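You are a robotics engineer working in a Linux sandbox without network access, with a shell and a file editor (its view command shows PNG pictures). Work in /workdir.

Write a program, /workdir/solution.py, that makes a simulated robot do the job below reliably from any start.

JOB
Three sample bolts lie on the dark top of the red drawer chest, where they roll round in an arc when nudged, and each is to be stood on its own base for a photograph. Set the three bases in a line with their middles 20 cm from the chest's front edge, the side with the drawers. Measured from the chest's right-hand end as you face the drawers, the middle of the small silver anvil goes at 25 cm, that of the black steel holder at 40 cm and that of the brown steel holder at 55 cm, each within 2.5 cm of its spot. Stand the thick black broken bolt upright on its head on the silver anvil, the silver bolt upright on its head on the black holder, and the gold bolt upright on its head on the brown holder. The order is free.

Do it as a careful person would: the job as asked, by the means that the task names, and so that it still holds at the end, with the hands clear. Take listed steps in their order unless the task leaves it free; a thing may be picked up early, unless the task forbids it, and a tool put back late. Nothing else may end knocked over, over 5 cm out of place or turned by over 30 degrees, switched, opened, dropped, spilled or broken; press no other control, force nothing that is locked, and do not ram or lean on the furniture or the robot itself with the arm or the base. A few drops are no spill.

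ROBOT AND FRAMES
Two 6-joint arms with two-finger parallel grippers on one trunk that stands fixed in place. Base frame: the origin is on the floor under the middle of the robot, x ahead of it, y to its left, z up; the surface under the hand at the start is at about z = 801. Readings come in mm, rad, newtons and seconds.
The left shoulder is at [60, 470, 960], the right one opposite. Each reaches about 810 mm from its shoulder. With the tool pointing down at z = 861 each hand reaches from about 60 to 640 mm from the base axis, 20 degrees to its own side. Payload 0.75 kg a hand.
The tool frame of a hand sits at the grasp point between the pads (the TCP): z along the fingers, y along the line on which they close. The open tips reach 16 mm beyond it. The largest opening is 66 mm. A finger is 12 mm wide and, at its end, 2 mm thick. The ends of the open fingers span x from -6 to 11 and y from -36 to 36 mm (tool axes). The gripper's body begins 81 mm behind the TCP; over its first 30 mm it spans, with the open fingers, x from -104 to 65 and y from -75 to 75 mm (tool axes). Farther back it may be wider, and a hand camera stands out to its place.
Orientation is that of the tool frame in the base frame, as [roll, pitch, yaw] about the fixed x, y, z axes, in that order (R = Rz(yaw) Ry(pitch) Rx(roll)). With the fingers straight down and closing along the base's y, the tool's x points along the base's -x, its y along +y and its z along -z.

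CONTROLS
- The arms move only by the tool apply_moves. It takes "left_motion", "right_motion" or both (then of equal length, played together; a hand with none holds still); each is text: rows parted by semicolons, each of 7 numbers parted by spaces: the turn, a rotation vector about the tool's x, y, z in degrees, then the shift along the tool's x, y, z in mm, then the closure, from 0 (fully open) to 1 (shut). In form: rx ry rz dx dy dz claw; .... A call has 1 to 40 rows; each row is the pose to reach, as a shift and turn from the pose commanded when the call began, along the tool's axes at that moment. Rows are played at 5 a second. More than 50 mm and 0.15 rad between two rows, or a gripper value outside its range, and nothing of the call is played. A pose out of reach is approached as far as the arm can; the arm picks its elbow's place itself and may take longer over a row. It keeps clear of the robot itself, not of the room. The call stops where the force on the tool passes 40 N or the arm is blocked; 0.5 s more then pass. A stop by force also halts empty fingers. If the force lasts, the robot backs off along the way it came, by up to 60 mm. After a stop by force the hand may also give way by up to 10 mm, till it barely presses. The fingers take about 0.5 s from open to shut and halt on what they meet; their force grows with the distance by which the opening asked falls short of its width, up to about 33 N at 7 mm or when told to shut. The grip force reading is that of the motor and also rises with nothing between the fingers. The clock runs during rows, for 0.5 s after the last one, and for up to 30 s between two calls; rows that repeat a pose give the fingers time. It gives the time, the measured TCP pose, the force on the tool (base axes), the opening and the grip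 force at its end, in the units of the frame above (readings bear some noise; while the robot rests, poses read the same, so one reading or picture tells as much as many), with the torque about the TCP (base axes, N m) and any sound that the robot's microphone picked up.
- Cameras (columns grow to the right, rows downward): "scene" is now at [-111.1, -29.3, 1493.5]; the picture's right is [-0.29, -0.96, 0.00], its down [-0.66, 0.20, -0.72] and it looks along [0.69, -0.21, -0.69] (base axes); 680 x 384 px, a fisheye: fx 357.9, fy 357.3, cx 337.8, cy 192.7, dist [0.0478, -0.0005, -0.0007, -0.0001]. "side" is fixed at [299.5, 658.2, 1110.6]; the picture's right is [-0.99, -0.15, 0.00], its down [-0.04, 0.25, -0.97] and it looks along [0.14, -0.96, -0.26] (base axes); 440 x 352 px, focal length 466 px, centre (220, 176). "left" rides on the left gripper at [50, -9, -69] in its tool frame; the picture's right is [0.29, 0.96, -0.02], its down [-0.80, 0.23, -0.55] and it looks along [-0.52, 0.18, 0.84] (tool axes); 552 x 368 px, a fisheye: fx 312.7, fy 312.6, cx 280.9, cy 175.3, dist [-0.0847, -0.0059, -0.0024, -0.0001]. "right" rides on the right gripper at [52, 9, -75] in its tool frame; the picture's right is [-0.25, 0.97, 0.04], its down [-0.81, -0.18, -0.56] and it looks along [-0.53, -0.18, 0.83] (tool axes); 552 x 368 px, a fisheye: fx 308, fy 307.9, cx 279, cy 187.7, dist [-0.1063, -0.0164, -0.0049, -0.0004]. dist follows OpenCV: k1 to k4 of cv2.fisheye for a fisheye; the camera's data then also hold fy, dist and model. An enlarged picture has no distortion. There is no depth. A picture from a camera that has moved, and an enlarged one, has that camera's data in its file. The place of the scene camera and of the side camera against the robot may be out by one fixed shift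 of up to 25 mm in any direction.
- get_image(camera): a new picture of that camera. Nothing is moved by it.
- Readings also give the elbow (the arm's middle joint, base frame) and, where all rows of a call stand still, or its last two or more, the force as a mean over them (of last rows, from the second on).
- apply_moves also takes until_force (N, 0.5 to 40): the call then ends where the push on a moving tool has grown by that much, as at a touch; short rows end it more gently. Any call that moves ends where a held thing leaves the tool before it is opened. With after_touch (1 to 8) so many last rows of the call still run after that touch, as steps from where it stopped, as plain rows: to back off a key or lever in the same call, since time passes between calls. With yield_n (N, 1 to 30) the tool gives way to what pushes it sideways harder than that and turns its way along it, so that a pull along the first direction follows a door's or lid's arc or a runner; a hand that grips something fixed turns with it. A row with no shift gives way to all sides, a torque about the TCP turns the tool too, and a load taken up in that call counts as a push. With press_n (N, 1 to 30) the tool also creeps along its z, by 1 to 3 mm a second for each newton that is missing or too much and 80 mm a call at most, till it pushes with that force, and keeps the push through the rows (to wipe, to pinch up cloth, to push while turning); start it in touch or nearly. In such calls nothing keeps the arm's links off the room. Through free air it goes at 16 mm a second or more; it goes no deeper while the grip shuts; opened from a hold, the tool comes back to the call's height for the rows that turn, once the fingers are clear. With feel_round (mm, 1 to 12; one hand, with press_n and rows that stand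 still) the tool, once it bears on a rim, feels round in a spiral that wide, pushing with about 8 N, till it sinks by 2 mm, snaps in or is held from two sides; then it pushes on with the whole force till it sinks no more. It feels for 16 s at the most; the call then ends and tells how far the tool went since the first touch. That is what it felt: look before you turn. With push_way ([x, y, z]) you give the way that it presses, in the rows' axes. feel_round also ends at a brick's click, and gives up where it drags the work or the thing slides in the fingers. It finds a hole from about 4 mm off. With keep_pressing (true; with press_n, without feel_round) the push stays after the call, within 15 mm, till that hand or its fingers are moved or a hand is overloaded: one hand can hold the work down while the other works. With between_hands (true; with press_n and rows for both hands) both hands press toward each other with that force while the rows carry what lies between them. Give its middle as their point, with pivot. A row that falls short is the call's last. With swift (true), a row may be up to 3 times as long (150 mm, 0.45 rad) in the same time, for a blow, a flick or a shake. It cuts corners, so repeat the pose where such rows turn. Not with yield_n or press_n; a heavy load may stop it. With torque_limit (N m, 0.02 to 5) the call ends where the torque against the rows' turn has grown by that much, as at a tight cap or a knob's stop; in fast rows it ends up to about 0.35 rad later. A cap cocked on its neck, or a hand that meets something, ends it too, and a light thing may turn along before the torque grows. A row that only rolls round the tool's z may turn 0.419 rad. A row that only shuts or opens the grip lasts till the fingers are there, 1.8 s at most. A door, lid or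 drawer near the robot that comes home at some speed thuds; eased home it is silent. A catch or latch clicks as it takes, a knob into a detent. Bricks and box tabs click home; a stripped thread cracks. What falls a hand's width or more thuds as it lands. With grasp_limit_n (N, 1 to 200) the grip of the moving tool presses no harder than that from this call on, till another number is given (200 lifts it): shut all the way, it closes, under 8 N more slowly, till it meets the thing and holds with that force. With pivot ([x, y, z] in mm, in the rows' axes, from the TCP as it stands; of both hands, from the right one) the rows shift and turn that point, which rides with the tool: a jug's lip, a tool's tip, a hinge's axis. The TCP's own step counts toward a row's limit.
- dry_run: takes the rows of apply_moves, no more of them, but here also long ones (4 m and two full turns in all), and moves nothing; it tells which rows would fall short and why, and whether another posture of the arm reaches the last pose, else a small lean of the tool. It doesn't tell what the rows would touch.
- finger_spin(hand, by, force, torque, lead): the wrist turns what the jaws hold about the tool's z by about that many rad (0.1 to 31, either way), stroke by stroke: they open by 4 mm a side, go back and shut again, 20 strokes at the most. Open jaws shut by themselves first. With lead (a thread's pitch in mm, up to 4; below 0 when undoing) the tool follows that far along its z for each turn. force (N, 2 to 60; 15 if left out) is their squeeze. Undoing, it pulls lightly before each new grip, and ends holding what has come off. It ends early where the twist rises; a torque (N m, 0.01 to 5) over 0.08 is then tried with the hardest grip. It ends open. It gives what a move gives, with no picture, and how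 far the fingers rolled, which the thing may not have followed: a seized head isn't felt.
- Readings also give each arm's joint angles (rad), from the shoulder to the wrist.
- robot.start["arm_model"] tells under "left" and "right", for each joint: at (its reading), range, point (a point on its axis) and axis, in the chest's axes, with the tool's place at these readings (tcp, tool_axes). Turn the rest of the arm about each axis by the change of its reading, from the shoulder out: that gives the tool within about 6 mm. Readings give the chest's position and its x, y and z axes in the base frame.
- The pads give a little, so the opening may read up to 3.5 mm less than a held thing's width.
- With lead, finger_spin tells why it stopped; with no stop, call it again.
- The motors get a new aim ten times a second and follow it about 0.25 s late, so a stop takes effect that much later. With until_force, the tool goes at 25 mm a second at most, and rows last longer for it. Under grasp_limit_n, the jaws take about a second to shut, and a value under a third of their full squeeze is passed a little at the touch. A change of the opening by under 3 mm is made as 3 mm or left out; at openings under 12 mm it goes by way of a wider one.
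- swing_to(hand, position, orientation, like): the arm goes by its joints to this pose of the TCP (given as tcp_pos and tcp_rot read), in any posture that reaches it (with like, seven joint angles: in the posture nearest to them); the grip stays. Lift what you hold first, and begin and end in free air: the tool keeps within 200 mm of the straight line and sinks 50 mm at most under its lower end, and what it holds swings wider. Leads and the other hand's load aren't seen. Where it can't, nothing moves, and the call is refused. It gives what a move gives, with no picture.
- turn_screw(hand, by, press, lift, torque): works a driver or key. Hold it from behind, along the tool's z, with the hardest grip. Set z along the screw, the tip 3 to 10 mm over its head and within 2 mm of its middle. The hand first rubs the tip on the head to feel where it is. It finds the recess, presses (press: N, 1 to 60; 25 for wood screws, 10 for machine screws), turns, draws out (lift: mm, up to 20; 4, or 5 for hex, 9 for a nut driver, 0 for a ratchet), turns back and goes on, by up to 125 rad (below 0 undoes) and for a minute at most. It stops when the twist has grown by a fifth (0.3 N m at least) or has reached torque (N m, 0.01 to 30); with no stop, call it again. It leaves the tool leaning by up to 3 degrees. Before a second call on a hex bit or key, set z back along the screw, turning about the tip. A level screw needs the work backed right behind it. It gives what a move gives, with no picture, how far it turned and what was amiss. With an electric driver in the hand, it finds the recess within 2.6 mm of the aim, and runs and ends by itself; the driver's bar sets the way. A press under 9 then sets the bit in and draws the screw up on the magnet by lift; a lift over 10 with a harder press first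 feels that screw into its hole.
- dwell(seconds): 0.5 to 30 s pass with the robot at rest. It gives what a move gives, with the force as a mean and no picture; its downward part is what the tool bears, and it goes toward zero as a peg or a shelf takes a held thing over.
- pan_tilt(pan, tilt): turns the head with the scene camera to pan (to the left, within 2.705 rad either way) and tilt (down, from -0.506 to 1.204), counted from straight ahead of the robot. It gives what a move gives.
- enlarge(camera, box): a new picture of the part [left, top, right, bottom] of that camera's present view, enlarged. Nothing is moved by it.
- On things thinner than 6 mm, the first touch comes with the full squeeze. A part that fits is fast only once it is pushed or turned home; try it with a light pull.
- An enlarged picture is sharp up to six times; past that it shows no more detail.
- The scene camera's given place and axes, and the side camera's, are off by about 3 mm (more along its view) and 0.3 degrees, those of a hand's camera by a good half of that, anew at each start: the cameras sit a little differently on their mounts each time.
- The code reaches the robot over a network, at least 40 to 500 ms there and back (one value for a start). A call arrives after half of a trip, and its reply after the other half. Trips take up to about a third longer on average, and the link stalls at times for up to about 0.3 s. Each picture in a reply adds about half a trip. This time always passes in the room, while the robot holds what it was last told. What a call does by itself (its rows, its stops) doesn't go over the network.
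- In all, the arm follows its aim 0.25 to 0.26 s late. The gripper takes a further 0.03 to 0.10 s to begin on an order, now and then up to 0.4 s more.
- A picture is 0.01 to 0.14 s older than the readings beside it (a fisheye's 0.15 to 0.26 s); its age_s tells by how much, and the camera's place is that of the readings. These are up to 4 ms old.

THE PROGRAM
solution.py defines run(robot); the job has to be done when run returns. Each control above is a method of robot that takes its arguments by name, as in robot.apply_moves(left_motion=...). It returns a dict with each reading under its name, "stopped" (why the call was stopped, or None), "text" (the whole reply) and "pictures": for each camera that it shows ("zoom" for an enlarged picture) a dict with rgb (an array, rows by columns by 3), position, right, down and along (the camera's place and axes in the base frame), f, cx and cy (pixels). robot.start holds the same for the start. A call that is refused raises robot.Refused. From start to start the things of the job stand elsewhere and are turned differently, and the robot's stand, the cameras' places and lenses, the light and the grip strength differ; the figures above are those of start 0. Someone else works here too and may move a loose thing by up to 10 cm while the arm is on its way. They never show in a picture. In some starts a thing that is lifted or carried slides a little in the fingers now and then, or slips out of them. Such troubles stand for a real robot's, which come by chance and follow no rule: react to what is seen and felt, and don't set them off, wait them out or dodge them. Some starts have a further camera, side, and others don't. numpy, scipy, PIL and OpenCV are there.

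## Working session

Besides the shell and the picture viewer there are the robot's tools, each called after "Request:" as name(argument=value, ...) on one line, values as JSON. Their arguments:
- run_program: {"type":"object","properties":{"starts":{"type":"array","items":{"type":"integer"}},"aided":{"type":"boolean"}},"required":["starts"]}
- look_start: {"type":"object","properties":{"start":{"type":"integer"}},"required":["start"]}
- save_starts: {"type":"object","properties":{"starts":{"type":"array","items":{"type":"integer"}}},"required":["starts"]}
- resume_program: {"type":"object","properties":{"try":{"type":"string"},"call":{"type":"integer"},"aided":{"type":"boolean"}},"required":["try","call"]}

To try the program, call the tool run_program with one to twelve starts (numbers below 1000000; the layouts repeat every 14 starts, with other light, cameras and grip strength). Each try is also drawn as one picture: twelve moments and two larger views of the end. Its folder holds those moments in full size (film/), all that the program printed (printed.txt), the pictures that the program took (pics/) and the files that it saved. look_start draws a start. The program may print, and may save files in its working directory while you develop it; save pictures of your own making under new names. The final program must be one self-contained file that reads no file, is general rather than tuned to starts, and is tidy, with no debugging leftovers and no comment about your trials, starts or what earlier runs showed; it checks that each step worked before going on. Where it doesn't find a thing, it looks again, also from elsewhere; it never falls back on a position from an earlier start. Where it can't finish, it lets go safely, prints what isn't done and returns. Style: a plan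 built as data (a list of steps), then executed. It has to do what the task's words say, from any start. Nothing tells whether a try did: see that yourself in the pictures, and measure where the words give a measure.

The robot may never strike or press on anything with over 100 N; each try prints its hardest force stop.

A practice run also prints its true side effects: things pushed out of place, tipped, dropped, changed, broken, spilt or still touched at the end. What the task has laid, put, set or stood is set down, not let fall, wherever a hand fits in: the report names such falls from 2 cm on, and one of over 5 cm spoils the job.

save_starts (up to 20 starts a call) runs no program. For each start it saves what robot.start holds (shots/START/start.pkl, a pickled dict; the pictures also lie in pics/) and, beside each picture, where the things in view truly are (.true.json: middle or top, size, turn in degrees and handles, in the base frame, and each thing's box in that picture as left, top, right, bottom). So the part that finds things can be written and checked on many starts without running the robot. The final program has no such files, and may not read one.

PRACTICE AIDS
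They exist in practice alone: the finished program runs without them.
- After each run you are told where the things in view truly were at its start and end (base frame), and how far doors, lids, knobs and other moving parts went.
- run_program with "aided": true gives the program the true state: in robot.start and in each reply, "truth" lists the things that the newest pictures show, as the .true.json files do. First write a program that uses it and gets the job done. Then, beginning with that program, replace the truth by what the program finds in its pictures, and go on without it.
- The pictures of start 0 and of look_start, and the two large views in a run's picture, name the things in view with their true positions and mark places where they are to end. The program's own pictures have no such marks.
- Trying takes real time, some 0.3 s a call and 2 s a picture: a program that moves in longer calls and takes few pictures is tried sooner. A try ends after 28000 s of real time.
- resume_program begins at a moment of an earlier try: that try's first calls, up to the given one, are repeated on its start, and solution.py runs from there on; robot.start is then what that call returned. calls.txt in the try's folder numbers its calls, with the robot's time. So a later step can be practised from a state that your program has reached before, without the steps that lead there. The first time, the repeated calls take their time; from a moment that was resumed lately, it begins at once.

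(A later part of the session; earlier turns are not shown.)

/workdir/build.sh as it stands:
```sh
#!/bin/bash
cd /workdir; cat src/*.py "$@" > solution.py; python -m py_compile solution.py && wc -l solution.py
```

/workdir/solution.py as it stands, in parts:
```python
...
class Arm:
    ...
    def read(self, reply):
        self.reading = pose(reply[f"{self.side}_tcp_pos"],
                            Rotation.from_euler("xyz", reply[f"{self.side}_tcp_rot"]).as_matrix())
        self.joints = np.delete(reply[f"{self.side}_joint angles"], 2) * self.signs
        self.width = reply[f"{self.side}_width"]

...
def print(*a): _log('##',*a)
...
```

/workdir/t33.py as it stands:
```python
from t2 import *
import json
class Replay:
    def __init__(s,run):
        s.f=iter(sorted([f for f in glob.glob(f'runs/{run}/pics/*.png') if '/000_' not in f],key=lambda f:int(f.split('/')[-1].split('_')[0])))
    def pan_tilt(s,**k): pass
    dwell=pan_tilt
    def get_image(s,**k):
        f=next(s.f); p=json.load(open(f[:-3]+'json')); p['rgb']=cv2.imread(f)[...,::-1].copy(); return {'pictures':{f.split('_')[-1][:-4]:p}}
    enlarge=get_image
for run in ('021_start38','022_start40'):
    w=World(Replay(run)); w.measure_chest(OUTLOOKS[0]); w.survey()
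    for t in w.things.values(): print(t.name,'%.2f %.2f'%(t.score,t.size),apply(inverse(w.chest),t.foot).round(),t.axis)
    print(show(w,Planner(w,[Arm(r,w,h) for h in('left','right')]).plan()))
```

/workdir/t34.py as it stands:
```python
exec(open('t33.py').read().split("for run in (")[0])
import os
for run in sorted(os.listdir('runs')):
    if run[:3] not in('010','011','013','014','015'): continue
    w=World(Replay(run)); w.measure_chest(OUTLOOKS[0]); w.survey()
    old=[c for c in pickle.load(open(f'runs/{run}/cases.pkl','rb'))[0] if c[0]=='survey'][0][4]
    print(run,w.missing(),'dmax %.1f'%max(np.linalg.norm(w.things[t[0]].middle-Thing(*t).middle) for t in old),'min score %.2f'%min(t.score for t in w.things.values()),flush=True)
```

```bash
cd /workdir && cat runs/027_start203/printed.txt | cut -c1-200 | head -30; cat lg; cat debug_tail.py | head -110; W=150 ./lg 027_start203 1 75
```

```text
calls 500 t 687 real 923 move black holder to a handier place|right arm stopped: stopped (right hand): held thing l|move black holder to a handier place|black holder is not where plan expects it|Done:
#!/bin/bash
# lg run_start from to [pattern]
awk -v a=${2:-0} -v b=${3:-9999} '($1+0>=a && $1+0<=b) || $1+0==0' /workdir/runs/$1/log.txt | grep -v 'None ..stops so far' | grep -E "${4:-.}" | tr -s ' ' | sed 's/\[ /[/g; s/ \]/]/g' | cut -c1-${W:-230}


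# ================= development wrapper
import pickle as _pk, time as _time, traceback as _tb, builtins as _bi
np.set_printoptions(precision=1,suppress=True,linewidth=250)
_LOG=[];_CASES=[];_PICS=[];_T=[0]
def _log(*a): _LOG.append('%5.1f '%_T[0]+' '.join(str(x) for x in a))
def print(*a): _log('##',*a)
def _pid(p):
    for i in range(len(_PICS)-1,-1,-1):
        if _PICS[i] is p['rgb']: break
    else: _PICS.append(p['rgb']); i=len(_PICS)-1
    return dict(p,rgb=i)
def _deg(R): return np.degrees(spin_vector(R))
def _wrap(owner,name):
    def deco(f):
        old=owner[name] if isinstance(owner,dict) else getattr(owner,name)
        new=lambda *a,**k: f(old,*a,**k)
        owner.__setitem__(name,new) if isinstance(owner,dict) else setattr(owner,name,new)
    return deco
@_wrap(globals(),'find_near')
def _(old,picture,variants,reach,ways,screens):
    f=old(picture,variants,reach,ways,screens); t=variants[0]
    _log('  fit#%d'%len(_CASES),'held' if len(variants)>3 else 'sight',t.name,'reach',reach,'score %.2f'%f.score,'d',f.middle-t.middle,'rot',_deg(f.place[:3,:3]@t.place[:3,:3].T))
    _CASES.append(('near',_pid(picture),[tuple(v) for v in variants],reach,ways,screens,tuple(f))); return f
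@_wrap(Arm,'correct')
def _(old,s,g=None):
    old(s,g); s.latest=g
    if not g: return
    _log('     hand',s.side,'offs',np.degrees(s.offsets),'shift',s.shift,'twist',_deg(s.twist[:3,:3]),*(('foot-top',s.held.foot-g.thing.top,'tilt',np.degrees(s.held.axis[:2])) if s.load else ()))
    _CASES.append(('hand',s.side,g.joints,tuple(g.thing),tuple(g.seen),s.load and tuple(s.held)))
@_wrap(World,'still_there')
def _(old,s,t):
    r=old(s,t); _log('  still_there#%d'%(len(_CASES)-1),t.name,r,'%.2f'%_CASES[-1][2][3]); return r
@_wrap(globals(),'let_go')
def _(old,world,arm,thing,opening):
    old(world,arm,thing,opening)
@_wrap(Arm,'see_resting')
def _(old,s,base):
    h=s.held; a=(tuple(h),s.tool,s.width); ok,b=old(s,base); _CASES.append(('rest',_pid(s.world.close_ups[-1]),*a))
    _log('  resting#%d'%(len(_CASES)-1),h.name,ok,'%.2f'%s.latest.thing.score,'hand',h.foot-base.top,'scene',(s.held.foot-b.top)[:2],'tilt',np.degrees(s.held.axis[:2]),'base',(b.foot-base.foot)[:2]); return ok,b
@_wrap(Arm,'see_load')
def _(old,s,*a):
    r=old(s,*a); l=s.load; h=(PADS-l.foot)@l.axis
    _log('     load at %.1f'%h,l.foot+h*l.axis-PADS,'slant %.1f'%(angle(l.axis,UP)-90),'side %.1f'%np.degrees(l.axis[1]),'w',s.width); return r
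@_wrap(Arm,'glide')
def _(old,s,goal,*a,**k):
    p=s.tool[:3,3]; r=old(s,goal,*a,**k)
    _log('glide',s.side[0],'by',goal[:3,3]-p,'miss',s.tool[:3,3]-goal[:3,3],_deg(s.tool[:3,:3]@goal[:3,:3].T),'z %.1f'%s.tool[2,3],'lead',(1000*(s.ordered-s.joints)).round().astype(int),'F',s.robot.last[s.side+'_ft_force']); return r
@_wrap(Arm,'swing')
def _(old,s,q,*a):
    r=old(s,q,*a); _log('swing',s.side[0],s.tool_at(q)[:3,3],q.round(2).tolist(),'miss',s.tool[:3,3]-s.tool_at(q)[:3,3],'lead',(1000*(s.ordered-s.joints)).round().astype(int)); return r
@_wrap(Arm,'grip')
def _(old,s,w,*a,**k):
    p=s.tool[:3,3]; r=old(s,w,*a,**k); _log('grip %.1f'%w,s.width,s.robot.last[s.side+'_finger_force'],'moved',s.tool[:3,3]-p); return r
@_wrap(World,'survey')
def _(old,s,*a,**k):
    b=dict(s.things); r=old(s,*a,**k)
    _log('survey',*['%s %.2f %s%s'%(n[:5],t.score,apply(inverse(s.chest),t.foot).round().astype(int),' d%s'%(t.middle-b[n].middle) if n in b and np.linalg.norm(t.middle-b[n].middle)>1.5 else '') for n,t in sorted(s.things.items())],'missing',set(SHAPES)-set(s.things))
    _CASES.append(('survey',[_pid(p) for p in s.close_ups],s.chest,[tuple(t) for t in b.values()],[tuple(t) for t in s.things.values()])); return r
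@_wrap(World,'fit')
def _(old,s,picture,point,variants,reach,growth=0):
    _TINT[0]=None; r=old(s,picture,point,variants,reach,growth); t=r[0]
    if t.score>0.33 or len(variants)==1:
        if len(variants)>1 or not r[1]: _log('  scene#%d'%len(_CASES),t.name,'quick' if len(variants)==1 else 'up' if t.upright else 'lying','%.2f'%t.score,r[1],apply(inverse(s.chest),t.foot).round().astype(int))
        _CASES.append(('scene',_pid(picture),tuple(t),r[1],_TINT[0],len(variants)))
    return r
_TINT=[None]
@_wrap(View,'tint')
def _(old,s,t): _TINT[0]=old(s,t); return _TINT[0]
@_wrap(Arm,'picture')
def _(old,s):
    p=old(s); _CASES.append(('pic',_pid(p),s.tool,s.width)); return p
@_wrap(Arm,'send')
def _(old,s,ordered,c,**k):
    a=(s.joints,s.ordered,s.leads.copy(),s.rising); old(s,ordered,c,**k); _CASES.append(('move',s.side,*a,ordered,s.joints,s.load and s.load.name,s.robot.name,s.robot.last[s.side+'_ft_force']))
class _Robot:
    def __init__(s,r): s.r=r; s.start=s.last=r.start; s.Refused=r.Refused; s.n=0
    def __getattr__(s,name):
        def call(**k):
            s.n+=1; s.name=name
            try: r=getattr(s.r,name)(**k)
            except s.Refused as e: s.n-=1; _log('!! refused',name,{a:np.round(v,2).tolist() if isinstance(v,list) else v for a,v in k.items()}); raise
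            if 't' in r:
                s.last=r; _T[0]=r['t']
                extra=[l for l in r['text'].split('\n') if l and not l.startswith(('t:','left_','right_','chest','head','left joints allow','right joints allow','stops so far'))]
                if extra or r['stopped']: _log('!! call',s.n,name,r['stopped'],extra)
            return r
        return call
@_wrap(globals(),'run')
def _(old,robot):
    t0=_time.time(); r=_Robot(robot)
    try: old(r)
    except Exception: _log('## CRASH',' / '.join(l.strip() for l in _tb.format_exc().split('\n')[::-1] if '^^' not in l and 'lambda' not in l)[:900])
    open('log.txt','w').write('\n'.join(_LOG)+'\n')
    _pk.dump((_CASES,[cv2.imencode('.png',p)[1] for p in _PICS]),open('cases.pkl','wb'))
    _bi.print('calls',r.n,'t %.0f'%_T[0],'real %.0f'%(_time.time()-t0),'|'.join(l[9:70].replace('the ','') for l in _LOG if l[6:8]=='##' and not l[9:].startswith(('set the','stand the'))))
```

```bash
cd /workdir && W=170 ./lg 027_start203 1 9999 '##|!!|grip|load at|survey|hand right|sight black' | head -60
```

```text
118.8 survey anvil 0.64 [233 46 0] black 0.69 [227 443 26] broke 0.68 [99 100 19] brown 0.75 [252 680 0] gold 0.60 [98 701 16] silve 0.62 [79 280 16] missing set()
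118.8 ## move the black holder to a handier place
154.3 grip 66.0 66.0 0.1 moved [0.2 -0. -1.]
158.5 fit#44 sight black holder reach 48 score 0.73 d [-1.9 -18.1 5.6] rot [2.4 -1.8 5.2]
158.5 hand right offs [-0.3 0.2 -0.3 2.5 2. 5.1] shift [12.9 21.9 3.] twist [0.6 0.7 0.5]
163.7 fit#51 sight black holder reach 20 score 0.76 d [4.5 -1.8 -0.2] rot [0.2 -0.7 -1.2]
163.7 hand right offs [-0.1 0.2 -0.4 2.7 2.8 3.5] shift [11.4 23.4 3.9] twist [0.4 0.8 0.3]
166.6 fit#56 sight black holder reach 12 score 0.75 d [1.6 1.4 2.2] rot [0.9 -1. 1.]
166.6 hand right offs [-0.1 0.1 -0.4 3.1 4.1 4.1] shift [12.2 25.8 4.9] twist [0.5 0.9 0.4]
169.5 fit#61 sight black holder reach 10 score 0.78 d [2.7 0.4 1.1] rot [-0.1 -0.1 -1.]
169.5 hand right offs [0. 0.1 -0.3 2.7 4.2 3.1] shift [10.7 25. 4.3] twist [0.4 0.8 0.3]
171.9 fit#66 sight black holder reach 10 score 0.82 d [0. -0.1 1.] rot [0.6 -1. -0.5]
171.9 hand right offs [0.1 0.1 -0.2 2.5 5.2 2.3] shift [12.7 27.3 6.] twist [0.3 1. 0.2]
173.6 grip 0.0 43.9 22.8 moved [-0.1 0.6 0.4]
178.7 load at 13.9 [-2. 0.1 -1.7] slant -50.4 side 3.5 w 43.9
188.4 load at 14.1 [-1.3 0.1 -0.8] slant -59.7 side 0.2 w 43.9
203.1 grip 48.9 49.0 0.1 moved [-0.2 0.1 -0.1]
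204.6 grip 55.9 55.8 0.1 moved [0. 0. 0.]
206.0 grip 66.0 66.0 0.0 moved [0. 0. 0.]
213.6 survey anvil 0.67 [233 46 0] black 0.65 [74 174 25] d[7.8 -6.6 0.] broke 0.67 [99 100 19] brown 0.75 [252 680 0] gold 0.61 [98 701 16] silve 0.65 [79 280 16] missin
213.6 ## set the black holder on its spot
217.2 grip 61.3 60.9 0.0 moved [-0.5 -0.8 -0.1]
221.1 fit#115 sight black holder reach 48 score 0.62 d [-19.9 16.6 24.2] rot [1. 7.5 4.7]
221.1 hand right offs [0.3 0.5 0.1 -0.3 -0.3 6.8] shift [4.1 14.6 -0.3] twist [-0.3 -2.1 0.4]
226.6 fit#122 sight black holder reach 20 score 0.65 d [-1. -0.1 0.6] rot [-0. -0.1 -0.2]
226.6 hand right offs [0.3 0.5 0.1 -0.3 -0.3 6.7] shift [5.2 14.7 -1.] twist [-0.1 -2. 0.4]
229.5 fit#127 sight black holder reach 12 score 0.69 d [-1.1 -0.6 0.4] rot [-0. 1. -0.1]
229.5 hand right offs [0.2 0.4 0. 0. -0.4 6.5] shift [5.3 14.3 -1.2] twist [-0.1 -2.9 0.3]
232.4 fit#132 sight black holder reach 10 score 0.74 d [-0.9 -0.5 1.1] rot [-0.1 0. -0.5]
232.4 hand right offs [0.2 0.4 -0. 0.3 -0.5 6.] shift [5.6 14.2 -2.8] twist [-0. -2.8 0.2]
234.1 grip 0.0 32.3 22.8 moved [1. 0.3 -0.6]
238.1 load at 34.0 [0.7 -0.7 -1.9] slant 20.5 side -0.2 w 32.3
242.7 !! call 94 swing_to stopped (right hand): the held thing left the tool; the commanded pose is now the measured one ['stopped (right hand): the held thing left the t
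242.7 ## the right arm stopped: stopped (right hand): the held thing left the tool; the commanded pose is now the measured one
244.0 grip 0.0 0.0 16.2 moved [-0.6 -2. -0.7]
249.1 survey anvil 0.66 [233 46 0] black 0.59 [138 388 25] broke 0.69 [99 100 19] brown 0.75 [252 680 0] gold 0.60 [98 701 16] silve 0.61 [79 280 16] missing set()
249.1 ## move the black holder to a handier place
264.3 grip 61.3 60.9 0.1 moved [-0.8 -0.5 0.2]
268.2 fit#167 sight black holder reach 48 score 0.71 d [-2.7 -0.2 -1.4] rot [-0.1 -0.3 1.3]
268.2 hand right offs [0.1 0.5 -0. -0.1 -0.6 6.7] shift [6.6 15.7 -0.9] twist [-0. 0.2 0.8]
271.7 fit#172 sight black holder reach 20 score 0.66 d [0.9 0.1 -0.7] rot [-0.3 0.6 -0.4]
271.7 hand right offs [0.1 0.5 -0.1 0.2 -0.8 6.3] shift [5. 14. -1.3] twist [0. -0.3 0.5]
274.9 fit#177 sight black holder reach 12 score 0.68 d [0.3 -0.6 1.2] rot [-0. -0. 0.1]
274.9 hand right offs [0.1 0.4 -0.1 0.4 -0.8 6.3] shift [5.3 14. -2.7] twist [0. -0.3 0.5]
277.9 fit#182 sight black holder reach 10 score 0.67 d [0.1 0.1 0.] rot [0.2 -0.2 -0.]
277.9 hand right offs [0.1 0.4 -0.1 0.4 -0.7 6.3] shift [5.7 14. -2.7] twist [-0. -0.1 0.5]
279.6 grip 0.0 32.3 22.2 moved [-0.4 0. -1.]
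283.8 load at 32.8 [0. -0.3 -1.4] slant -0.3 side -0.1 w 32.3
289.0 load at 32.5 [0. -0.6 -1.5] slant -0.1 side 0.2 w 32.3
301.1 grip 36.3 36.4 0.1 moved [-0.6 0.7 0.2]
302.3 grip 43.3 43.5 0.1 moved [0.1 0.2 0.6]
303.5 grip 61.3 61.5 0.2 moved [0.3 0.4 1.4]
310.3 survey anvil 0.66 [233 46 0] black 0.72 [71 445 25] d[-4.5 -3.5 0.] broke 0.69 [99 100 19] brown 0.75 [252 680 0] gold 0.61 [98 701 16] silve 0.62 [79 280 16] missi
310.3 ## set the black holder on its spot
313.7 grip 61.3 61.5 0.1 moved [-0.7 -0.9 -0.1]
318.6 fit#226 sight black holder reach 48 score 0.64 d [-2.3 3.6 0.3] rot [2.3 1.9 0.]
318.6 hand right offs [0.1 0.3 -0. -1.1 -0.3 6.9] shift [3. 19.9 -1.1] twist [0. -1.5 -0.2]
322.1 fit#231 sight black holder reach 20 score 0.64 d [-2. 1.7 -0.9] rot [2.3 1.9 -0.1]
322.1 hand right offs [0. 0.3 0.1 -1.7 -0.3 7.1] shift [2.6 22.7 1.8] twist [0.1 -3.9 -0.4]
325.3 fit#236 sight black holder reach 12 score 0.69 d [-2.4 1. 2.3] rot [0.3 0.1 0.5]
```

```bash
cd /workdir && W=170 ./lg 027_start203 330 9999 '##|!!|survey|resting' | head -30
```

```text
360.9 survey anvil 0.66 [233 46 0] black 0.72 [197 396 0] d[-12.4 -4.1 -7.3] broke 0.68 [99 100 19] brown 0.75 [252 680 0] gold 0.61 [98 701 16] silve 0.62 [79 280 16] mi
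360.9 ## the black holder is not where the plan expects it
360.9 survey anvil 0.65 [233 46 0] black 0.72 [197 396 0] broke 0.68 [99 100 19] brown 0.75 [252 680 0] gold 0.60 [98 701 16] silve 0.62 [79 280 16] missing set()
360.9 ## set the brown holder on its spot
414.8 survey anvil 0.66 [233 47 0] black 0.73 [197 396 0] broke 0.68 [99 100 19] brown 0.76 [200 550 0] gold 0.59 [98 701 16] silve 0.62 [79 280 16] missing set()
414.8 ## stand the gold bolt on the brown holder
483.8 resting#445 gold bolt True 0.63 hand [1.3 -0.6 -1.7] scene [-0.7 0.1] tilt [-0.5 -0.1] base [0.1 0.]
497.5 survey anvil 0.64 [233 47 0] black 0.73 [197 396 0] broke 0.67 [99 100 19] brown 0.73 [200 550 0] gold 0.63 [199 550 39] silve 0.62 [79 280 16] missing set()
497.5 ## stand the silver bolt on the black holder
558.5 resting#539 silver bolt True 0.71 hand [0.4 1.1 -5.3] scene [0.1 2.6] tilt [1.2 -0.5] base [0.3 0.1]
571.5 survey anvil 0.66 [233 46 0] black 0.71 [197 396 0] broke 0.69 [99 100 19] brown 0.73 [200 550 0] gold 0.63 [199 550 39] silve 0.66 [199 398 47] d[2.2 2.5 0.] missi
571.5 ## set the anvil on its spot
615.6 survey anvil 0.58 [202 251 0] d[1.6 1.1 0.] black 0.72 [197 396 0] broke 0.69 [99 100 19] brown 0.74 [200 550 0] gold 0.62 [199 550 39] silve 0.65 [199 398 47] miss
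615.6 ## stand the broken bolt on the anvil
672.8 resting#683 broken bolt True 0.70 hand [0.8 0.8 -0.4] scene [1.4 1.] tilt [0.4 -0.1] base [0. 0.]
686.6 survey anvil 0.52 [201 251 0] black 0.72 [197 396 0] broke 0.72 [203 252 46] d[1.7 0.9 0.] brown 0.73 [200 550 0] gold 0.62 [199 550 39] silve 0.65 [199 398 47] mis
686.6 survey anvil 0.53 [201 251 0] black 0.72 [197 396 0] broke 0.72 [203 252 46] brown 0.74 [200 550 0] gold 0.63 [199 550 39] silve 0.65 [199 398 47] missing set()
686.6 ## Done: each bolt stands on its base.
```

View /workdir/runs/027_start203/film.png

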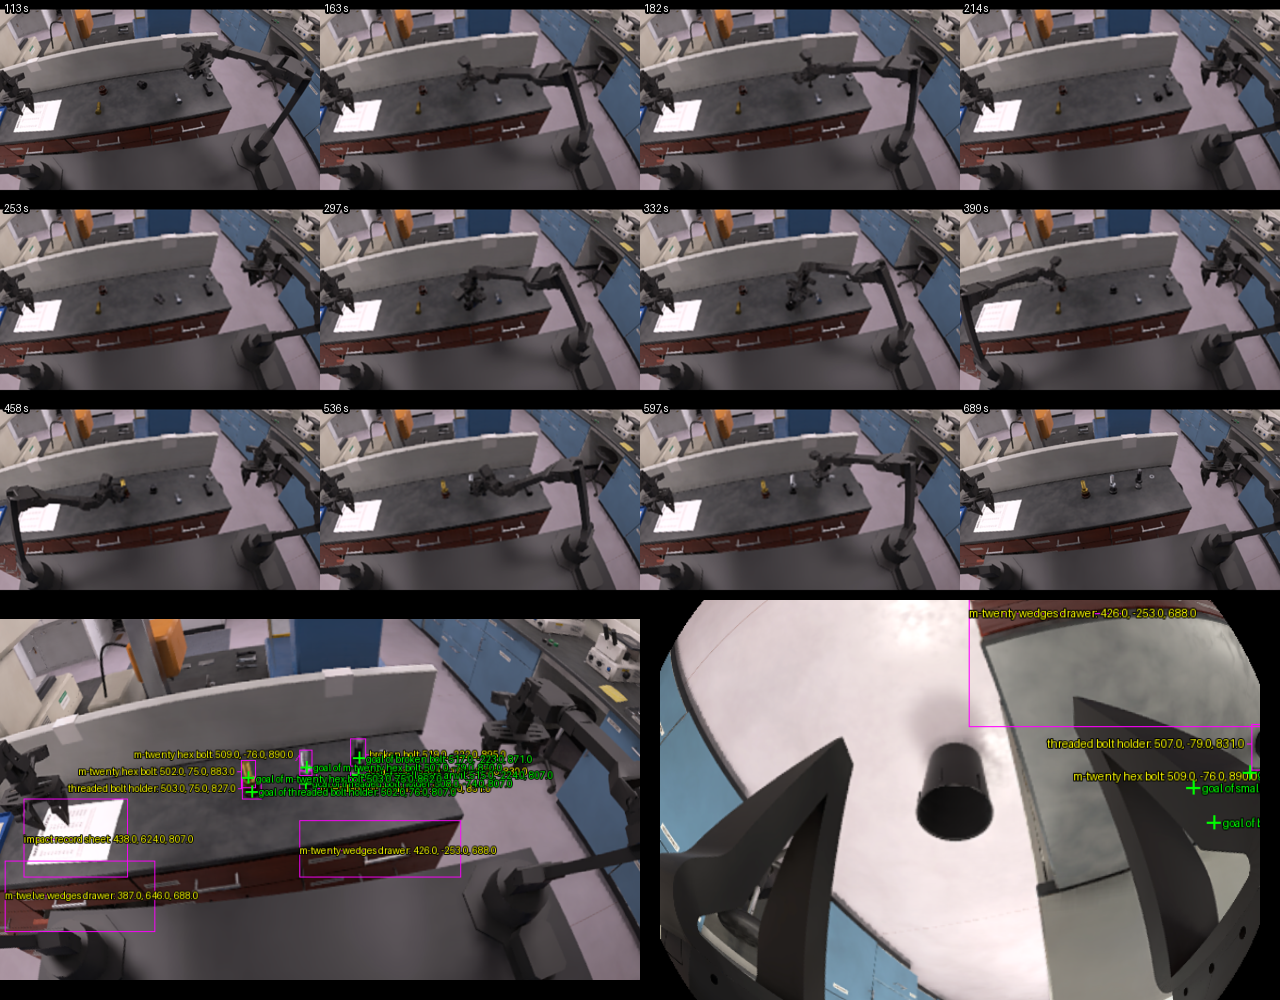

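```bash
cd /workdir && ./build.sh && awk 'length>100' solution.py | wc -l && (python -m pyflakes solution.py 2>&1 | head -5); grep -niE "debug|trial|start [0-9]|pickle|open\(" solution.py; python - <<'E'
import re,ast
s=open('solution.py').read()
t=ast.parse(s)
names=[n.name for n in ast.walk(t) if isinstance(n,(ast.FunctionDef,ast.ClassDef))]+[x.id for n in t.body if isinstance(n,ast.Assign) for tt in n.targets for x in ast.walk(tt) if isinstance(x,ast.Name)]
print([n for n in set(names) if len(re.findall(r'\b%s\b'%n,s))<2])
E
cp solution.py old/solution_028.py; rm -rf old/src_028; cp -r src old/src_028; timeout 500 python t34.py 2>&1 | tail -5 | cut -c1-200
```

```text
1579 solution.py
0
python3.13: No module named pyflakes
[]
013_start33 [] dmax 0.1 min score 0.62
014_start34 [] dmax 0.1 min score 0.62
014_start35 [] dmax 0.1 min score 0.60
015_start36 [] dmax 0.1 min score 0.58
015_start37 [] dmax 0.1 min score 0.54
```

Request:
run_program(starts=[207,208,209,210,211,212,213])

```text
start 207: the program ran to its end; ended at 439 s after 342 calls; force stops 0; side effects: none; picture: runs/028_start207/film.png
truly, at the start (base frame, mm): threaded bolt holder middle [577.0, -4.0, 826.0], turned -165.0 degrees; fixture chest top top [473.0, 381.0, 802.0], turned -93.0 degrees; m-twenty hex bolt middle [387.0, -235.0, 814.0], turned -93.0 degrees; small spare anvil middle [479.0, -351.0, 823.0], turned -69.0 degrees; broken bolt middle [404.0, -416.0, 817.0], turned -93.0 degrees; threaded bolt holder middle [575.0, 165.0, 822.0], turned -129.0 degrees; m-twenty hex bolt middle [429.0, 183.0, 814.0], turned -93.0 degrees; m-sixteen wedges drawer middle [355.0, 162.0, 683.0], slid to 45.9 (shut 0.0, open 240.0); wedge test plate middle [367.0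, 56.0, 658.0], turned -93.0 degrees; wedge test plate middle [366.0, 163.0, 656.0], turned -93.0 degrees; m-sixteen washer middle [607.0, -305.0, 803.0], turned -62.0 degrees; m-twenty wedges drawer middle [345.0, -288.0, 683.0], slid to 33.0 (shut 0.0, open 240.0); wedge test plate middle [368.0, 279.0, 655.0], turned -93.0 degrees
truly, at the end (base frame, mm): threaded bolt holder middle [481.0, -118.0, 826.0], turned -175.0 degrees; fixture chest top top [473.0, 381.0, 802.0], turned -93.0 degrees; m-twenty hex bolt middle [481.0, -119.0, 886.0], turned -43.0 degrees; small spare anvil middle [471.0, -268.0, 823.0], turned -55.0 degrees; broken bolt middle [470.0, -268.0, 886.0], turned -60.0 degrees; threaded bolt holder middle [486.0, 28.0, 822.0], turned -173.0 degrees; m-twenty hex bolt middle [487.0, 27.0, 878.0], turned -140.0 degrees; impact record sheet middle [474.0, 582.0, 802.0], its own corners [[352.0, 447.0, 802.0], [560.0, 421.0, 802.0], [596.0, 716.0, 802.0], [388.0, 742.0, 802.0]], 100% lying open; m-twelve wedges drawer middle [391.0, 611.0, 683.0], slid to 34.2 (shut 0.0, open 240.0); wedge test plate middle [340.0, -404.0, 658.0], turned -93.0 degrees; m-twenty wedges drawer middle [345.0, -288.0, 683.0], slid to 33.0 (shut 0.0, open 240.0); wedge test plate middle [350.0, -293.0, 656.0], turned -93.0 degrees; m-sixteen washer middle [607.0, -305.0, 803.0], turned -62.0 degrees; wedge test plate middle [368.0, 279.0, 655.0], turned -93.0 degrees
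truly, parts that move: m-sixteen wedges drawer slides from 0 (shut) to 240 (open) mm: 45.9 at the start, 45.9 to 45.9 on the way, 45.9 at the end; m-twenty wedges drawer slides from 0 (shut) to 240 (open) mm: 33 at the start, 33 to 33 on the way, 33 at the end; m-twelve wedges drawer slides from 0 (shut) to 240 (open) mm: 34.2 at the start, 34.2 to 34.2 on the way, 34.2 at the end
set the black holder on its spot
set the brown holder on its spot
stand the gold bolt on the brown holder
stand the silver bolt on the black holder
set the anvil on its spot
stand the broken bolt on the anvil
Done: each bolt stands on its base.

start 208: the program ran to its end; ended at 401 s after 357 calls; force stops 0; side effects: none; picture: runs/028_start208/film.png
truly, at the start (base frame, mm): threaded bolt holder middle [471.0, 15.0, 815.0], turned 89.0 degrees; fixture chest top top [452.0, 421.0, 791.0], turned -89.0 degrees; m-twenty hex bolt middle [404.0, -199.0, 804.0], turned -89.0 degrees; small spare anvil middle [588.0, -357.0, 813.0], turned -41.0 degrees; broken bolt middle [433.0, -379.0, 807.0], turned -89.0 degrees; threaded bolt holder middle [601.0, 196.0, 811.0], turned 100.0 degrees; m-twenty hex bolt middle [420.0, 221.0, 804.0], turned -89.0 degrees; m-sixteen washer middle [564.0, -226.0, 793.0], turned -53.0 degrees; m-twenty wedges drawer middle [369.0, -255.0, 673.0], slid to 29.1 (shut 0.0, open 240.0); m-sixteen wedges drawer middle [394.0, 195.0, 673.0], slid to 0.0 (shut 0.0, open 240.0); wedge test plate middle [368.0, -142.0, 645.0], turned -89.0 degrees; wedge test plate middle [372.0, -372.0, 648.0], turned -89.0 degrees
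truly, at the end (base frame, mm): threaded bolt holder middle [488.0, -76.0, 815.0], turned 85.0 degrees; fixture chest top top [452.0, 421.0, 791.0], turned -89.0 degrees; m-twenty hex bolt middle [487.0, -76.0, 874.0], turned -50.0 degrees; small spare anvil middle [490.0, -229.0, 813.0], turned -48.0 degrees; broken bolt middle [491.0, -228.0, 877.0], turned -60.0 degrees; threaded bolt holder middle [491.0, 75.0, 811.0], turned 78.0 degrees; m-twenty hex bolt middle [491.0, 75.0, 867.0], turned -130.0 degrees; impact record sheet middle [440.0, 621.0, 792.0], its own corners [[326.0, 479.0, 792.0], [536.0, 467.0, 792.0], [553.0, 763.0, 792.0], [343.0, 775.0, 792.0]], 100% lying open; m-twelve wedges drawer middle [389.0, 645.0, 673.0], slid to 0.0 (shut 0.0, open 240.0); wedge test plate middle [372.0, -372.0, 648.0], turned -89.0 degrees; m-twenty wedges drawer middle [369.0, -255.0, 673.0], slid to 29.1 (shut 0.0, open 240.0); m-sixteen washer middle [564.0, -226.0, 793.0], turned -53.0 degrees; wedge test plate middle [375.0, -260.0, 646.0], turned -89.0 degrees
truly, parts that move: m-twenty wedges drawer slides from 0 (shut) to 240 (open) mm: 29.1 at the start, 29.1 to 29.1 on the way, 29.1 at the end; m-sixteen wedges drawer slides from 0 (shut) to 240 (open) mm: 0 at the start, 0 to 0 on the way, 0 at the end; m-twelve wedges drawer slides from 0 (shut) to 240 (open) mm: 0 at the start, 0 to 0 on the way, 0 at the end; m-sixteen holders drawer slides from 0 (shut) to 240 (open) mm: 0 at the start, 0 to 0 on the way, 0 at the end
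set the black holder on its spot
the right hand does not see the black holder where it was
set the black holder on its spot
set the brown holder on its spot
stand the gold bolt on the brown holder
stand the silver bolt on the black holder
set the anvil on its spot
stand the broken bolt on the anvil
Done: each bolt stands on its base.

start 209: the program ran to its end; ended at 357 s after 318 calls; force stops 0; side effects: none; picture: runs/028_start209/film.png
truly, at the start (base frame, mm): threaded bolt holder middle [573.0, -60.0, 814.0], turned 118.0 degrees; fixture chest top top [455.0, 361.0, 790.0], turned -93.0 degrees; m-twenty hex bolt middle [367.0, -255.0, 803.0], turned -93.0 degrees; small spare anvil middle [489.0, -359.0, 812.0], turned -174.0 degrees; broken bolt middle [383.0, -437.0, 805.0], turned -93.0 degrees; threaded bolt holder middle [569.0, 127.0, 811.0], turned -6.0 degrees; m-twenty hex bolt middle [410.0, 163.0, 803.0], turned -93.0 degrees; m-sixteen washer middle [574.0, -302.0, 792.0], turned -104.0 degrees; m-sixteen wedges drawer middle [382.0, 139.0, 671.0], slid to 0.0 (shut 0.0, open 240.0); m-twenty wedges drawer middle [357.0, -310.0, 671.0], slid to 0.0 (shut 0.0, open 240.0)
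truly, at the end (base frame, mm): threaded bolt holder middle [456.0, -135.0, 814.0], turned 77.0 degrees; fixture chest top top [455.0, 361.0, 790.0], turned -93.0 degrees; m-twenty hex bolt middle [456.0, -134.0, 875.0], turned -49.0 degrees; small spare anvil middle [452.0, -289.0, 812.0], turned -171.0 degrees; broken bolt middle [453.0, -288.0, 876.0], turned -80.0 degrees; threaded bolt holder middle [468.0, 8.0, 811.0], turned -17.0 degrees; m-twenty hex bolt middle [469.0, 10.0, 867.0], turned -139.0 degrees; impact record sheet middle [457.0, 561.0, 790.0], its own corners [[334.0, 427.0, 790.0], [542.0, 400.0, 790.0], [579.0, 695.0, 790.0], [371.0, 721.0, 791.0]], 100% lying open; m-twelve wedges drawer middle [361.0, 591.0, 671.0], slid to 46.5 (shut 0.0, open 240.0); m-twenty wedges drawer middle [357.0, -310.0, 671.0], slid to 0.0 (shut 0.0, open 240.0); m-sixteen washer middle [574.0, -302.0, 792.0], turned -104.0 degrees; wedge test plate middle [387.0, 706.0, 644.0], turned -93.0 degrees
truly, parts that move: m-sixteen wedges drawer slides from 0 (shut) to 240 (open) mm: 0 at the start, 0 to 0 on the way, 0 at the end; m-twenty wedges drawer slides from 0 (shut) to 240 (open) mm: 0 at the start, 0 to 0 on the way, 0 at the end; m-twelve wedges drawer slides from 0 (shut) to 240 (open) mm: 46.5 at the start, 46.5 to 46.5 on the way, 46.5 at the end; m-twenty holders drawer slides from 0 (shut) to 240 (open) mm: 0 at the start, 0 to 0 on the way, 0 at the end; m-sixteen holders drawer slides from 0 (shut) to 240 (open) mm: 46.6 at the start, 46.6 to 46.6 on the way, 46.6 at the end
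set the black holder on its spot
set the brown holder on its spot
stand the gold bolt on the brown holder
stand the silver bolt on the black holder
set the anvil on its spot
stand the broken bolt on the anvil
Done: each bolt stands on its base.

start 210: the program ran to its end; ended at 348 s after 324 calls; force stops 0; side effects: none; picture: runs/028_start210/film.png
truly, at the start (base frame, mm): threaded bolt holder middle [531.0, -103.0, 825.0], turned 28.0 degrees; fixture chest top top [435.0, 382.0, 801.0], turned -90.0 degrees; m-twenty hex bolt middle [379.0, -237.0, 814.0], turned -90.0 degrees; small spare anvil middle [557.0, -362.0, 823.0], turned 145.0 degrees; broken bolt middle [404.0, -418.0, 817.0], turned -90.0 degrees; threaded bolt holder middle [559.0, 108.0, 821.0], turned -151.0 degrees; m-twenty hex bolt middle [400.0, 182.0, 814.0], turned -90.0 degrees; m-sixteen washer middle [594.0, -279.0, 803.0], turned -88.0 degrees; m-twenty wedges drawer middle [372.0, -292.0, 682.0], slid to 0.0 (shut 0.0, open 240.0); m-sixteen wedges drawer middle [327.0, 158.0, 682.0], slid to 47.1 (shut 0.0, open 240.0); wedge test plate middle [344.0, 53.0, 658.0], turned -90.0 degrees; wedge test plate middle [337.0, 159.0, 656.0], turned -90.0 degrees
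truly, at the end (base frame, mm): threaded bolt holder middle [466.0, -117.0, 825.0], turned 27.0 degrees; fixture chest top top [435.0, 382.0, 801.0], turned -90.0 degrees; m-twenty hex bolt middle [466.0, -116.0, 885.0], turned -49.0 degrees; small spare anvil middle [466.0, -266.0, 824.0], turned -171.0 degrees; broken bolt middle [467.0, -267.0, 888.0], turned -70.0 degrees; threaded bolt holder middle [468.0, 30.0, 821.0], turned -160.0 degrees; m-twenty hex bolt middle [468.0, 29.0, 878.0], turned -137.0 degrees; impact record sheet middle [426.0, 582.0, 802.0], its own corners [[310.0, 442.0, 802.0], [519.0, 427.0, 801.0], [541.0, 723.0, 802.0], [332.0, 738.0, 802.0]], 100% lying open; m-twelve wedges drawer middle [375.0, 608.0, 682.0], slid to 0.0 (shut 0.0, open 240.0); m-twenty wedges drawer middle [372.0, -292.0, 682.0], slid to 0.0 (shut 0.0, open 240.0); m-sixteen washer middle [594.0, -279.0, 803.0], turned -88.0 degrees; wedge test plate middle [333.0, 274.0, 655.0], turned -90.0 degrees
truly, parts that move: m-twenty wedges drawer slides from 0 (shut) to 240 (open) mm: 0 at the start, 0 to 0 on the way, 0 at the end; m-sixteen wedges drawer slides from 0 (shut) to 240 (open) mm: 47.1 at the start, 47.1 to 47.1 on the way, 47.1 at the end; m-twelve wedges drawer slides from 0 (shut) to 240 (open) mm: 0 at the start, 0 to 0 on the way, 0 at the end; m-twenty holders drawer slides from 0 (shut) to 240 (open) mm: 0 at the start, 0 to 0 on the way, 0 at the end
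set the black holder on its spot
set the brown holder on its spot
stand the gold bolt on the brown holder
stand the silver bolt on the black holder
set the anvil on its spot
stand the broken bolt on the anvil
Done: each bolt stands on its base.

start 211: the program ran to its end; ended at 425 s after 337 calls; force stops 0; side effects: none; picture: runs/028_start211/film.png
truly, at the start (base frame, mm): threaded bolt holder middle [473.0, 2.0, 829.0], turned -108.0 degrees; fixture chest top top [481.0, 369.0, 805.0], turned -90.0 degrees; m-twenty hex bolt middle [431.0, -251.0, 818.0], turned -90.0 degrees; small spare anvil middle [559.0, -418.0, 828.0], turned 158.0 degrees; broken bolt middle [458.0, -431.0, 820.0], turned -90.0 degrees; threaded bolt holder middle [601.0, 161.0, 826.0], turned 178.0 degrees; m-twenty hex bolt middle [448.0, 169.0, 818.0], turned -90.0 degrees; m-sixteen washer middle [634.0, -310.0, 806.0], turned -113.0 degrees; m-twenty wedges drawer middle [425.0, -306.0, 686.0], slid to 0.0 (shut 0.0, open 240.0); m-sixteen wedges drawer middle [378.0, 143.0, 686.0], slid to 43.7 (shut 0.0, open 240.0); wedge test plate middle [396.0, 38.0, 661.0], turned -90.0 degrees; wedge test plate middle [389.0, 145.0, 660.0], turned -90.0 degrees
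truly, at the end (base frame, mm): threaded bolt holder middle [514.0, -131.0, 830.0], turned -120.0 degrees; fixture chest top top [481.0, 369.0, 805.0], turned -90.0 degrees; m-twenty hex bolt middle [514.0, -129.0, 890.0], turned -49.0 degrees; small spare anvil middle [517.0, -280.0, 828.0], turned 174.0 degrees; broken bolt middle [518.0, -279.0, 893.0], turned -71.0 degrees; threaded bolt holder middle [513.0, 18.0, 826.0], turned 169.0 degrees; m-twenty hex bolt middle [513.0, 17.0, 882.0], turned -127.0 degrees; impact record sheet middle [469.0, 569.0, 805.0], its own corners [[355.0, 427.0, 805.0], [565.0, 414.0, 805.0], [584.0, 711.0, 805.0], [374.0, 724.0, 805.0]], 100% lying open; m-twelve wedges drawer middle [419.0, 594.0, 686.0], slid to 0.0 (shut 0.0, open 240.0); m-twenty wedges drawer middle [425.0, -306.0, 686.0], slid to 0.0 (shut 0.0, open 240.0); m-sixteen washer middle [634.0, -310.0, 806.0], turned -113.0 degrees; wedge test plate middle [384.0, 260.0, 659.0], turned -90.0 degrees
truly, parts that move: m-twenty wedges drawer slides from 0 (shut) to 240 (open) mm: 0 at the start, 0 to 0 on the way, 0 at the end; m-sixteen wedges drawer slides from 0 (shut) to 240 (open) mm: 43.7 at the start, 43.7 to 43.7 on the way, 43.7 at the end; m-twelve wedges drawer slides from 0 (shut) to 240 (open) mm: 0 at the start, 0 to 0 on the way, 0 at the end; m-twenty holders drawer slides from 0 (shut) to 240 (open) mm: 41.9 at the start, 41.9 to 41.9 on the way, 41.9 at the end; m-sixteen holders drawer slides from 0 (shut) to 240 (open) mm: 0 at the start, 0 to 0 on the way, 0 at the end; m-twenty washers drawer slides from 0 (shut) to 240 (open) mm: 0 at the start, 0 to 0 on the way, 0 at the end
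set the black holder on its spot
set the brown holder on its spot
stand the gold bolt on the brown holder
stand the silver bolt on the black holder
set the anvil on its spot
stand the broken bolt on the anvil
Done: each bolt stands on its base.

start 212: the program ran to its end; ended at 514 s after 349 calls; force stops 0; side effects: none; picture: runs/028_start212/film.png
truly, at the start (base frame, mm): threaded bolt holder middle [555.0, -69.0, 816.0], turned 81.0 degrees; fixture chest top top [405.0, 429.0, 792.0], turned -87.0 degrees; m-twenty hex bolt middle [381.0, -193.0, 805.0], turned -87.0 degrees; small spare anvil middle [513.0, -426.0, 816.0], turned -7.0 degrees; broken bolt middle [415.0, -372.0, 808.0], turned -87.0 degrees; threaded bolt holder middle [437.0, 150.0, 813.0], turned 91.0 degrees; m-twenty hex bolt middle [381.0, 228.0, 805.0], turned -87.0 degrees; impact record sheet middle [385.0, 628.0, 793.0], its own corners [[277.0, 482.0, 793.0], [487.0, 477.0, 792.0], [494.0, 774.0, 793.0], [284.0, 779.0, 793.0]], 100% lying open; m-twelve wedges drawer middle [290.0, 649.0, 673.0], slid to 44.1 (shut 0.0, open 240.0); m-sixteen washer middle [573.0, -233.0, 794.0], turned -81.0 degrees; m-twenty wedges drawer middle [335.0, -250.0, 673.0], slid to 41.5 (shut 0.0, open 240.0)
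truly, at the end (base frame, mm): threaded bolt holder middle [464.0, -69.0, 816.0], turned 72.0 degrees; fixture chest top top [405.0, 429.0, 792.0], turned -87.0 degrees; m-twenty hex bolt middle [464.0, -68.0, 877.0], turned -40.0 degrees; small spare anvil middle [468.0, -220.0, 816.0], turned 21.0 degrees; broken bolt middle [470.0, -219.0, 883.0], turned -60.0 degrees; threaded bolt holder middle [454.0, 80.0, 813.0], turned 88.0 degrees; m-twenty hex bolt middle [455.0, 78.0, 869.0], turned -127.0 degrees; impact record sheet middle [385.0, 628.0, 793.0], its own corners [[277.0, 482.0, 793.0], [487.0, 477.0, 792.0], [494.0, 774.0, 793.0], [284.0, 779.0, 793.0]], 100% lying open; m-twelve wedges drawer middle [290.0, 649.0, 673.0], slid to 44.1 (shut 0.0, open 240.0); wedge test plate middle [342.0, -367.0, 649.0], turned -87.0 degrees; m-twenty wedges drawer middle [335.0, -250.0, 673.0], slid to 41.5 (shut 0.0, open 240.0); m-sixteen washer middle [573.0, -233.0, 794.0], turned -81.0 degrees; wedge test plate middle [341.0, -255.0, 647.0], turned -87.0 degrees
truly, parts that move: m-twelve wedges drawer slides from 0 (shut) to 240 (open) mm: 44.1 at the start, 44.1 to 44.1 on the way, 44.1 at the end; m-twenty wedges drawer slides from 0 (shut) to 240 (open) mm: 41.5 at the start, 41.5 to 41.5 on the way, 41.5 at the end; m-sixteen wedges drawer slides from 0 (shut) to 240 (open) mm: 0 at the start, 0 to 0 on the way, 0 at the end
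set the black holder on its spot
set the brown holder on its spot
the left hand does not see the brown holder where it was
set the brown holder on its spot
stand the gold bolt on the brown holder
stand the silver bolt on the black holder
set the anvil on its spot
stand the broken bolt on the anvil
Done: each bolt stands on its base.

start 213: the program ran to its end; ended at 486 s after 428 calls; force stops 0; side effects: none; picture: runs/028_start213/film.png
truly, at the start (base frame, mm): threaded bolt holder middle [456.0, -58.0, 834.0], turned -67.0 degrees; fixture chest top top [494.0, 306.0, 809.0], turned -96.0 degrees; m-twenty hex bolt middle [379.0, -305.0, 822.0], turned -96.0 degrees; small spare anvil middle [491.0, -520.0, 831.0], turned -135.0 degrees; broken bolt middle [387.0, -487.0, 825.0], turned -96.0 degrees; threaded bolt holder middle [556.0, 88.0, 830.0], turned 144.0 degrees; m-twenty hex bolt middle [440.0, 111.0, 822.0], turned -96.0 degrees; impact record sheet middle [504.0, 506.0, 810.0], its own corners [[375.0, 377.0, 810.0], [582.0, 342.0, 809.0], [632.0, 635.0, 810.0], [425.0, 670.0, 810.0]], 100% lying open; m-twelve wedges drawer middle [456.0, 536.0, 690.0], slid to 0.0 (shut 0.0, open 240.0); wiping rag middle [550.0, 952.0, 813.0], its own corners [[472.0, 1073.0, 813.0], [444.0, 858.0, 813.0], [622.0, 833.0, 813.0], [650.0, 1048.0, 813.0]], 100% lying open; cloth tray middle [548.0, 954.0, 819.0], turned -96.0 degrees; m-sixteen washer middle [584.0, -357.0, 811.0], turned -73.0 degrees; m-twenty wedges drawer middle [339.0, -357.0, 690.0], slid to 27.8 (shut 0.0, open 240.0)
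truly, at the end (base frame, mm): threaded bolt holder middle [476.0, -193.0, 834.0], turned -75.0 degrees; fixture chest top top [494.0, 306.0, 809.0], turned -96.0 degrees; m-twenty hex bolt middle [477.0, -193.0, 895.0], turned -60.0 degrees; small spare anvil middle [462.0, -342.0, 831.0], turned -113.0 degrees; broken bolt middle [465.0, -343.0, 895.0], turned -51.0 degrees; threaded bolt holder middle [490.0, -43.0, 830.0], turned 98.0 degrees; m-twenty hex bolt middle [491.0, -42.0, 887.0], turned -130.0 degrees; impact record sheet middle [504.0, 506.0, 810.0], its own corners [[375.0, 377.0, 810.0], [582.0, 342.0, 809.0], [632.0, 635.0, 810.0], [425.0, 670.0, 810.0]], 100% lying open; m-twenty wedges drawer middle [339.0, -357.0, 690.0], slid to 27.8 (shut 0.0, open 240.0); wedge test plate middle [329.0, -473.0, 666.0], turned -96.0 degrees; m-twelve wedges drawer middle [456.0, 536.0, 690.0], slid to 0.0 (shut 0.0, open 240.0); m-sixteen washer middle [584.0, -357.0, 811.0], turned -73.0 degrees; wedge test plate middle [345.0, -362.0, 664.0], turned -96.0 degrees; wedge test plate middle [350.0, -244.0, 663.0], turned -96.0 degrees
truly, parts that move: m-twelve wedges drawer slides from 0 (shut) to 240 (open) mm: 0 at the start, 0 to 0 on the way, 0 at the end; m-twenty wedges drawer slides from 0 (shut) to 240 (open) mm: 27.8 at the start, 27.8 to 27.8 on the way, 27.8 at the end; m-twenty holders drawer slides from 0 (shut) to 240 (open) mm: 0 at the start, 0 to 0 on the way, 0 at the end; m-sixteen wedges drawer slides from 0 (shut) to 240 (open) mm: 0 at the start, 0 to 0 on the way, 0 at the end; m-sixteen holders drawer slides from 0 (shut) to 240 (open) mm: 0 at the start, 0 to 0 on the way, 0 at the end
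set the black holder on its spot
move the brown holder to a handier place
set the brown holder on its spot
move the gold bolt to a handier place
stand the gold bolt on the brown holder
stand the silver bolt on the black holder
set the anvil on its spot
stand the broken bolt on the anvil
Done: each bolt stands on its base.
```

```bash
cd /workdir && ls runs/028_start207 runs/028_start207/film; ls runs/028_start207/pics | tail -8; cat > chk.py <<'E'
import numpy as np
def chk(n,top,yaw,black,sb,anvil,bb,brown,gb):
    r=np.array([np.cos(np.radians(yaw)),np.sin(np.radians(yaw))]); b=np.array([-r[1],r[0]])
    out=[]
    for base,bolt,d in ((anvil,bb,650),(black,sb,500),(brown,gb,350)):
        g=np.array(top)+31*b+d*r
        out.append('%4.1f/%3.1f/%d'%(np.linalg.norm(np.array(base[:2])-g),np.linalg.norm(np.subtract(bolt,base)[:2]),bolt[2]-base[2]))
    print(n,*out)
E
python - <<'E'
from chk import chk
chk(207,(473,381),-93,(481,-118,826),(481,-119,886),(471,-268,823),(470,-268,886),(486,28,822),(487,27,878))
chk(208,(452,421),-89,(488,-76,815),(487,-76,874),(490,-229,813),(491,-228,877),(491,75,811),(491,75,867))
chk(209,(455,361),-93,(456,-135,814),(456,-134,875),(452,-289,812),(453,-288,876),(468,8,811),(469,10,867))
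chk(210,(435,382),-90,(466,-117,825),(466,-116,885),(466,-266,824),(467,-267,888),(468,30,821),(468,29,878))
chk(211,(481,369),-90,(514,-131,830),(514,-129,890),(517,-280,828),(518,-279,893),(513,18,826),(513,17,882))
chk(212,(405,429),-87,(464,-69,816),(464,-68,877),(468,-220,816),(470,-219,883),(454,80,813),(455,78,869))
chk(213,(494,306),-96,(476,-193,834),(477,-193,895),(462,-342,831),(465,-343,895),(490,-43,830),(491,-42,887))
E
```

```text
runs/028_start207:
calls.txt
film
film.png
pics
printed.txt
solution.py

runs/028_start207/film:
00_0s.png
01_48s.png
02_66s.png
03_90s.png
04_113s.png
05_132s.png
06_165s.png
07_198s.png
08_246s.png
09_308s.png
10_361s.png
11_439s.png
377_zoom.json
377_zoom.png
378_zoom.json
378_zoom.png
379_zoom.json
379_zoom.png
380_zoom.json
380_zoom.png
207  2.0/1.0/63  3.7/1.0/60  1.9/1.4/56
208  4.4/1.4/64  4.4/1.0/59  3.9/0.0/56
209  0.7/1.4/64  6.2/1.0/61  1.9/2.2/56
210  2.0/1.4/64  1.0/1.0/60  2.8/1.0/57
211  5.1/1.4/65  2.0/2.0/60  1.4/1.0/56
212  2.5/2.2/67  1.9/1.0/61  1.1/2.2/56
213  5.4/3.2/64  3.7/1.0/61  2.9/1.4/57
```

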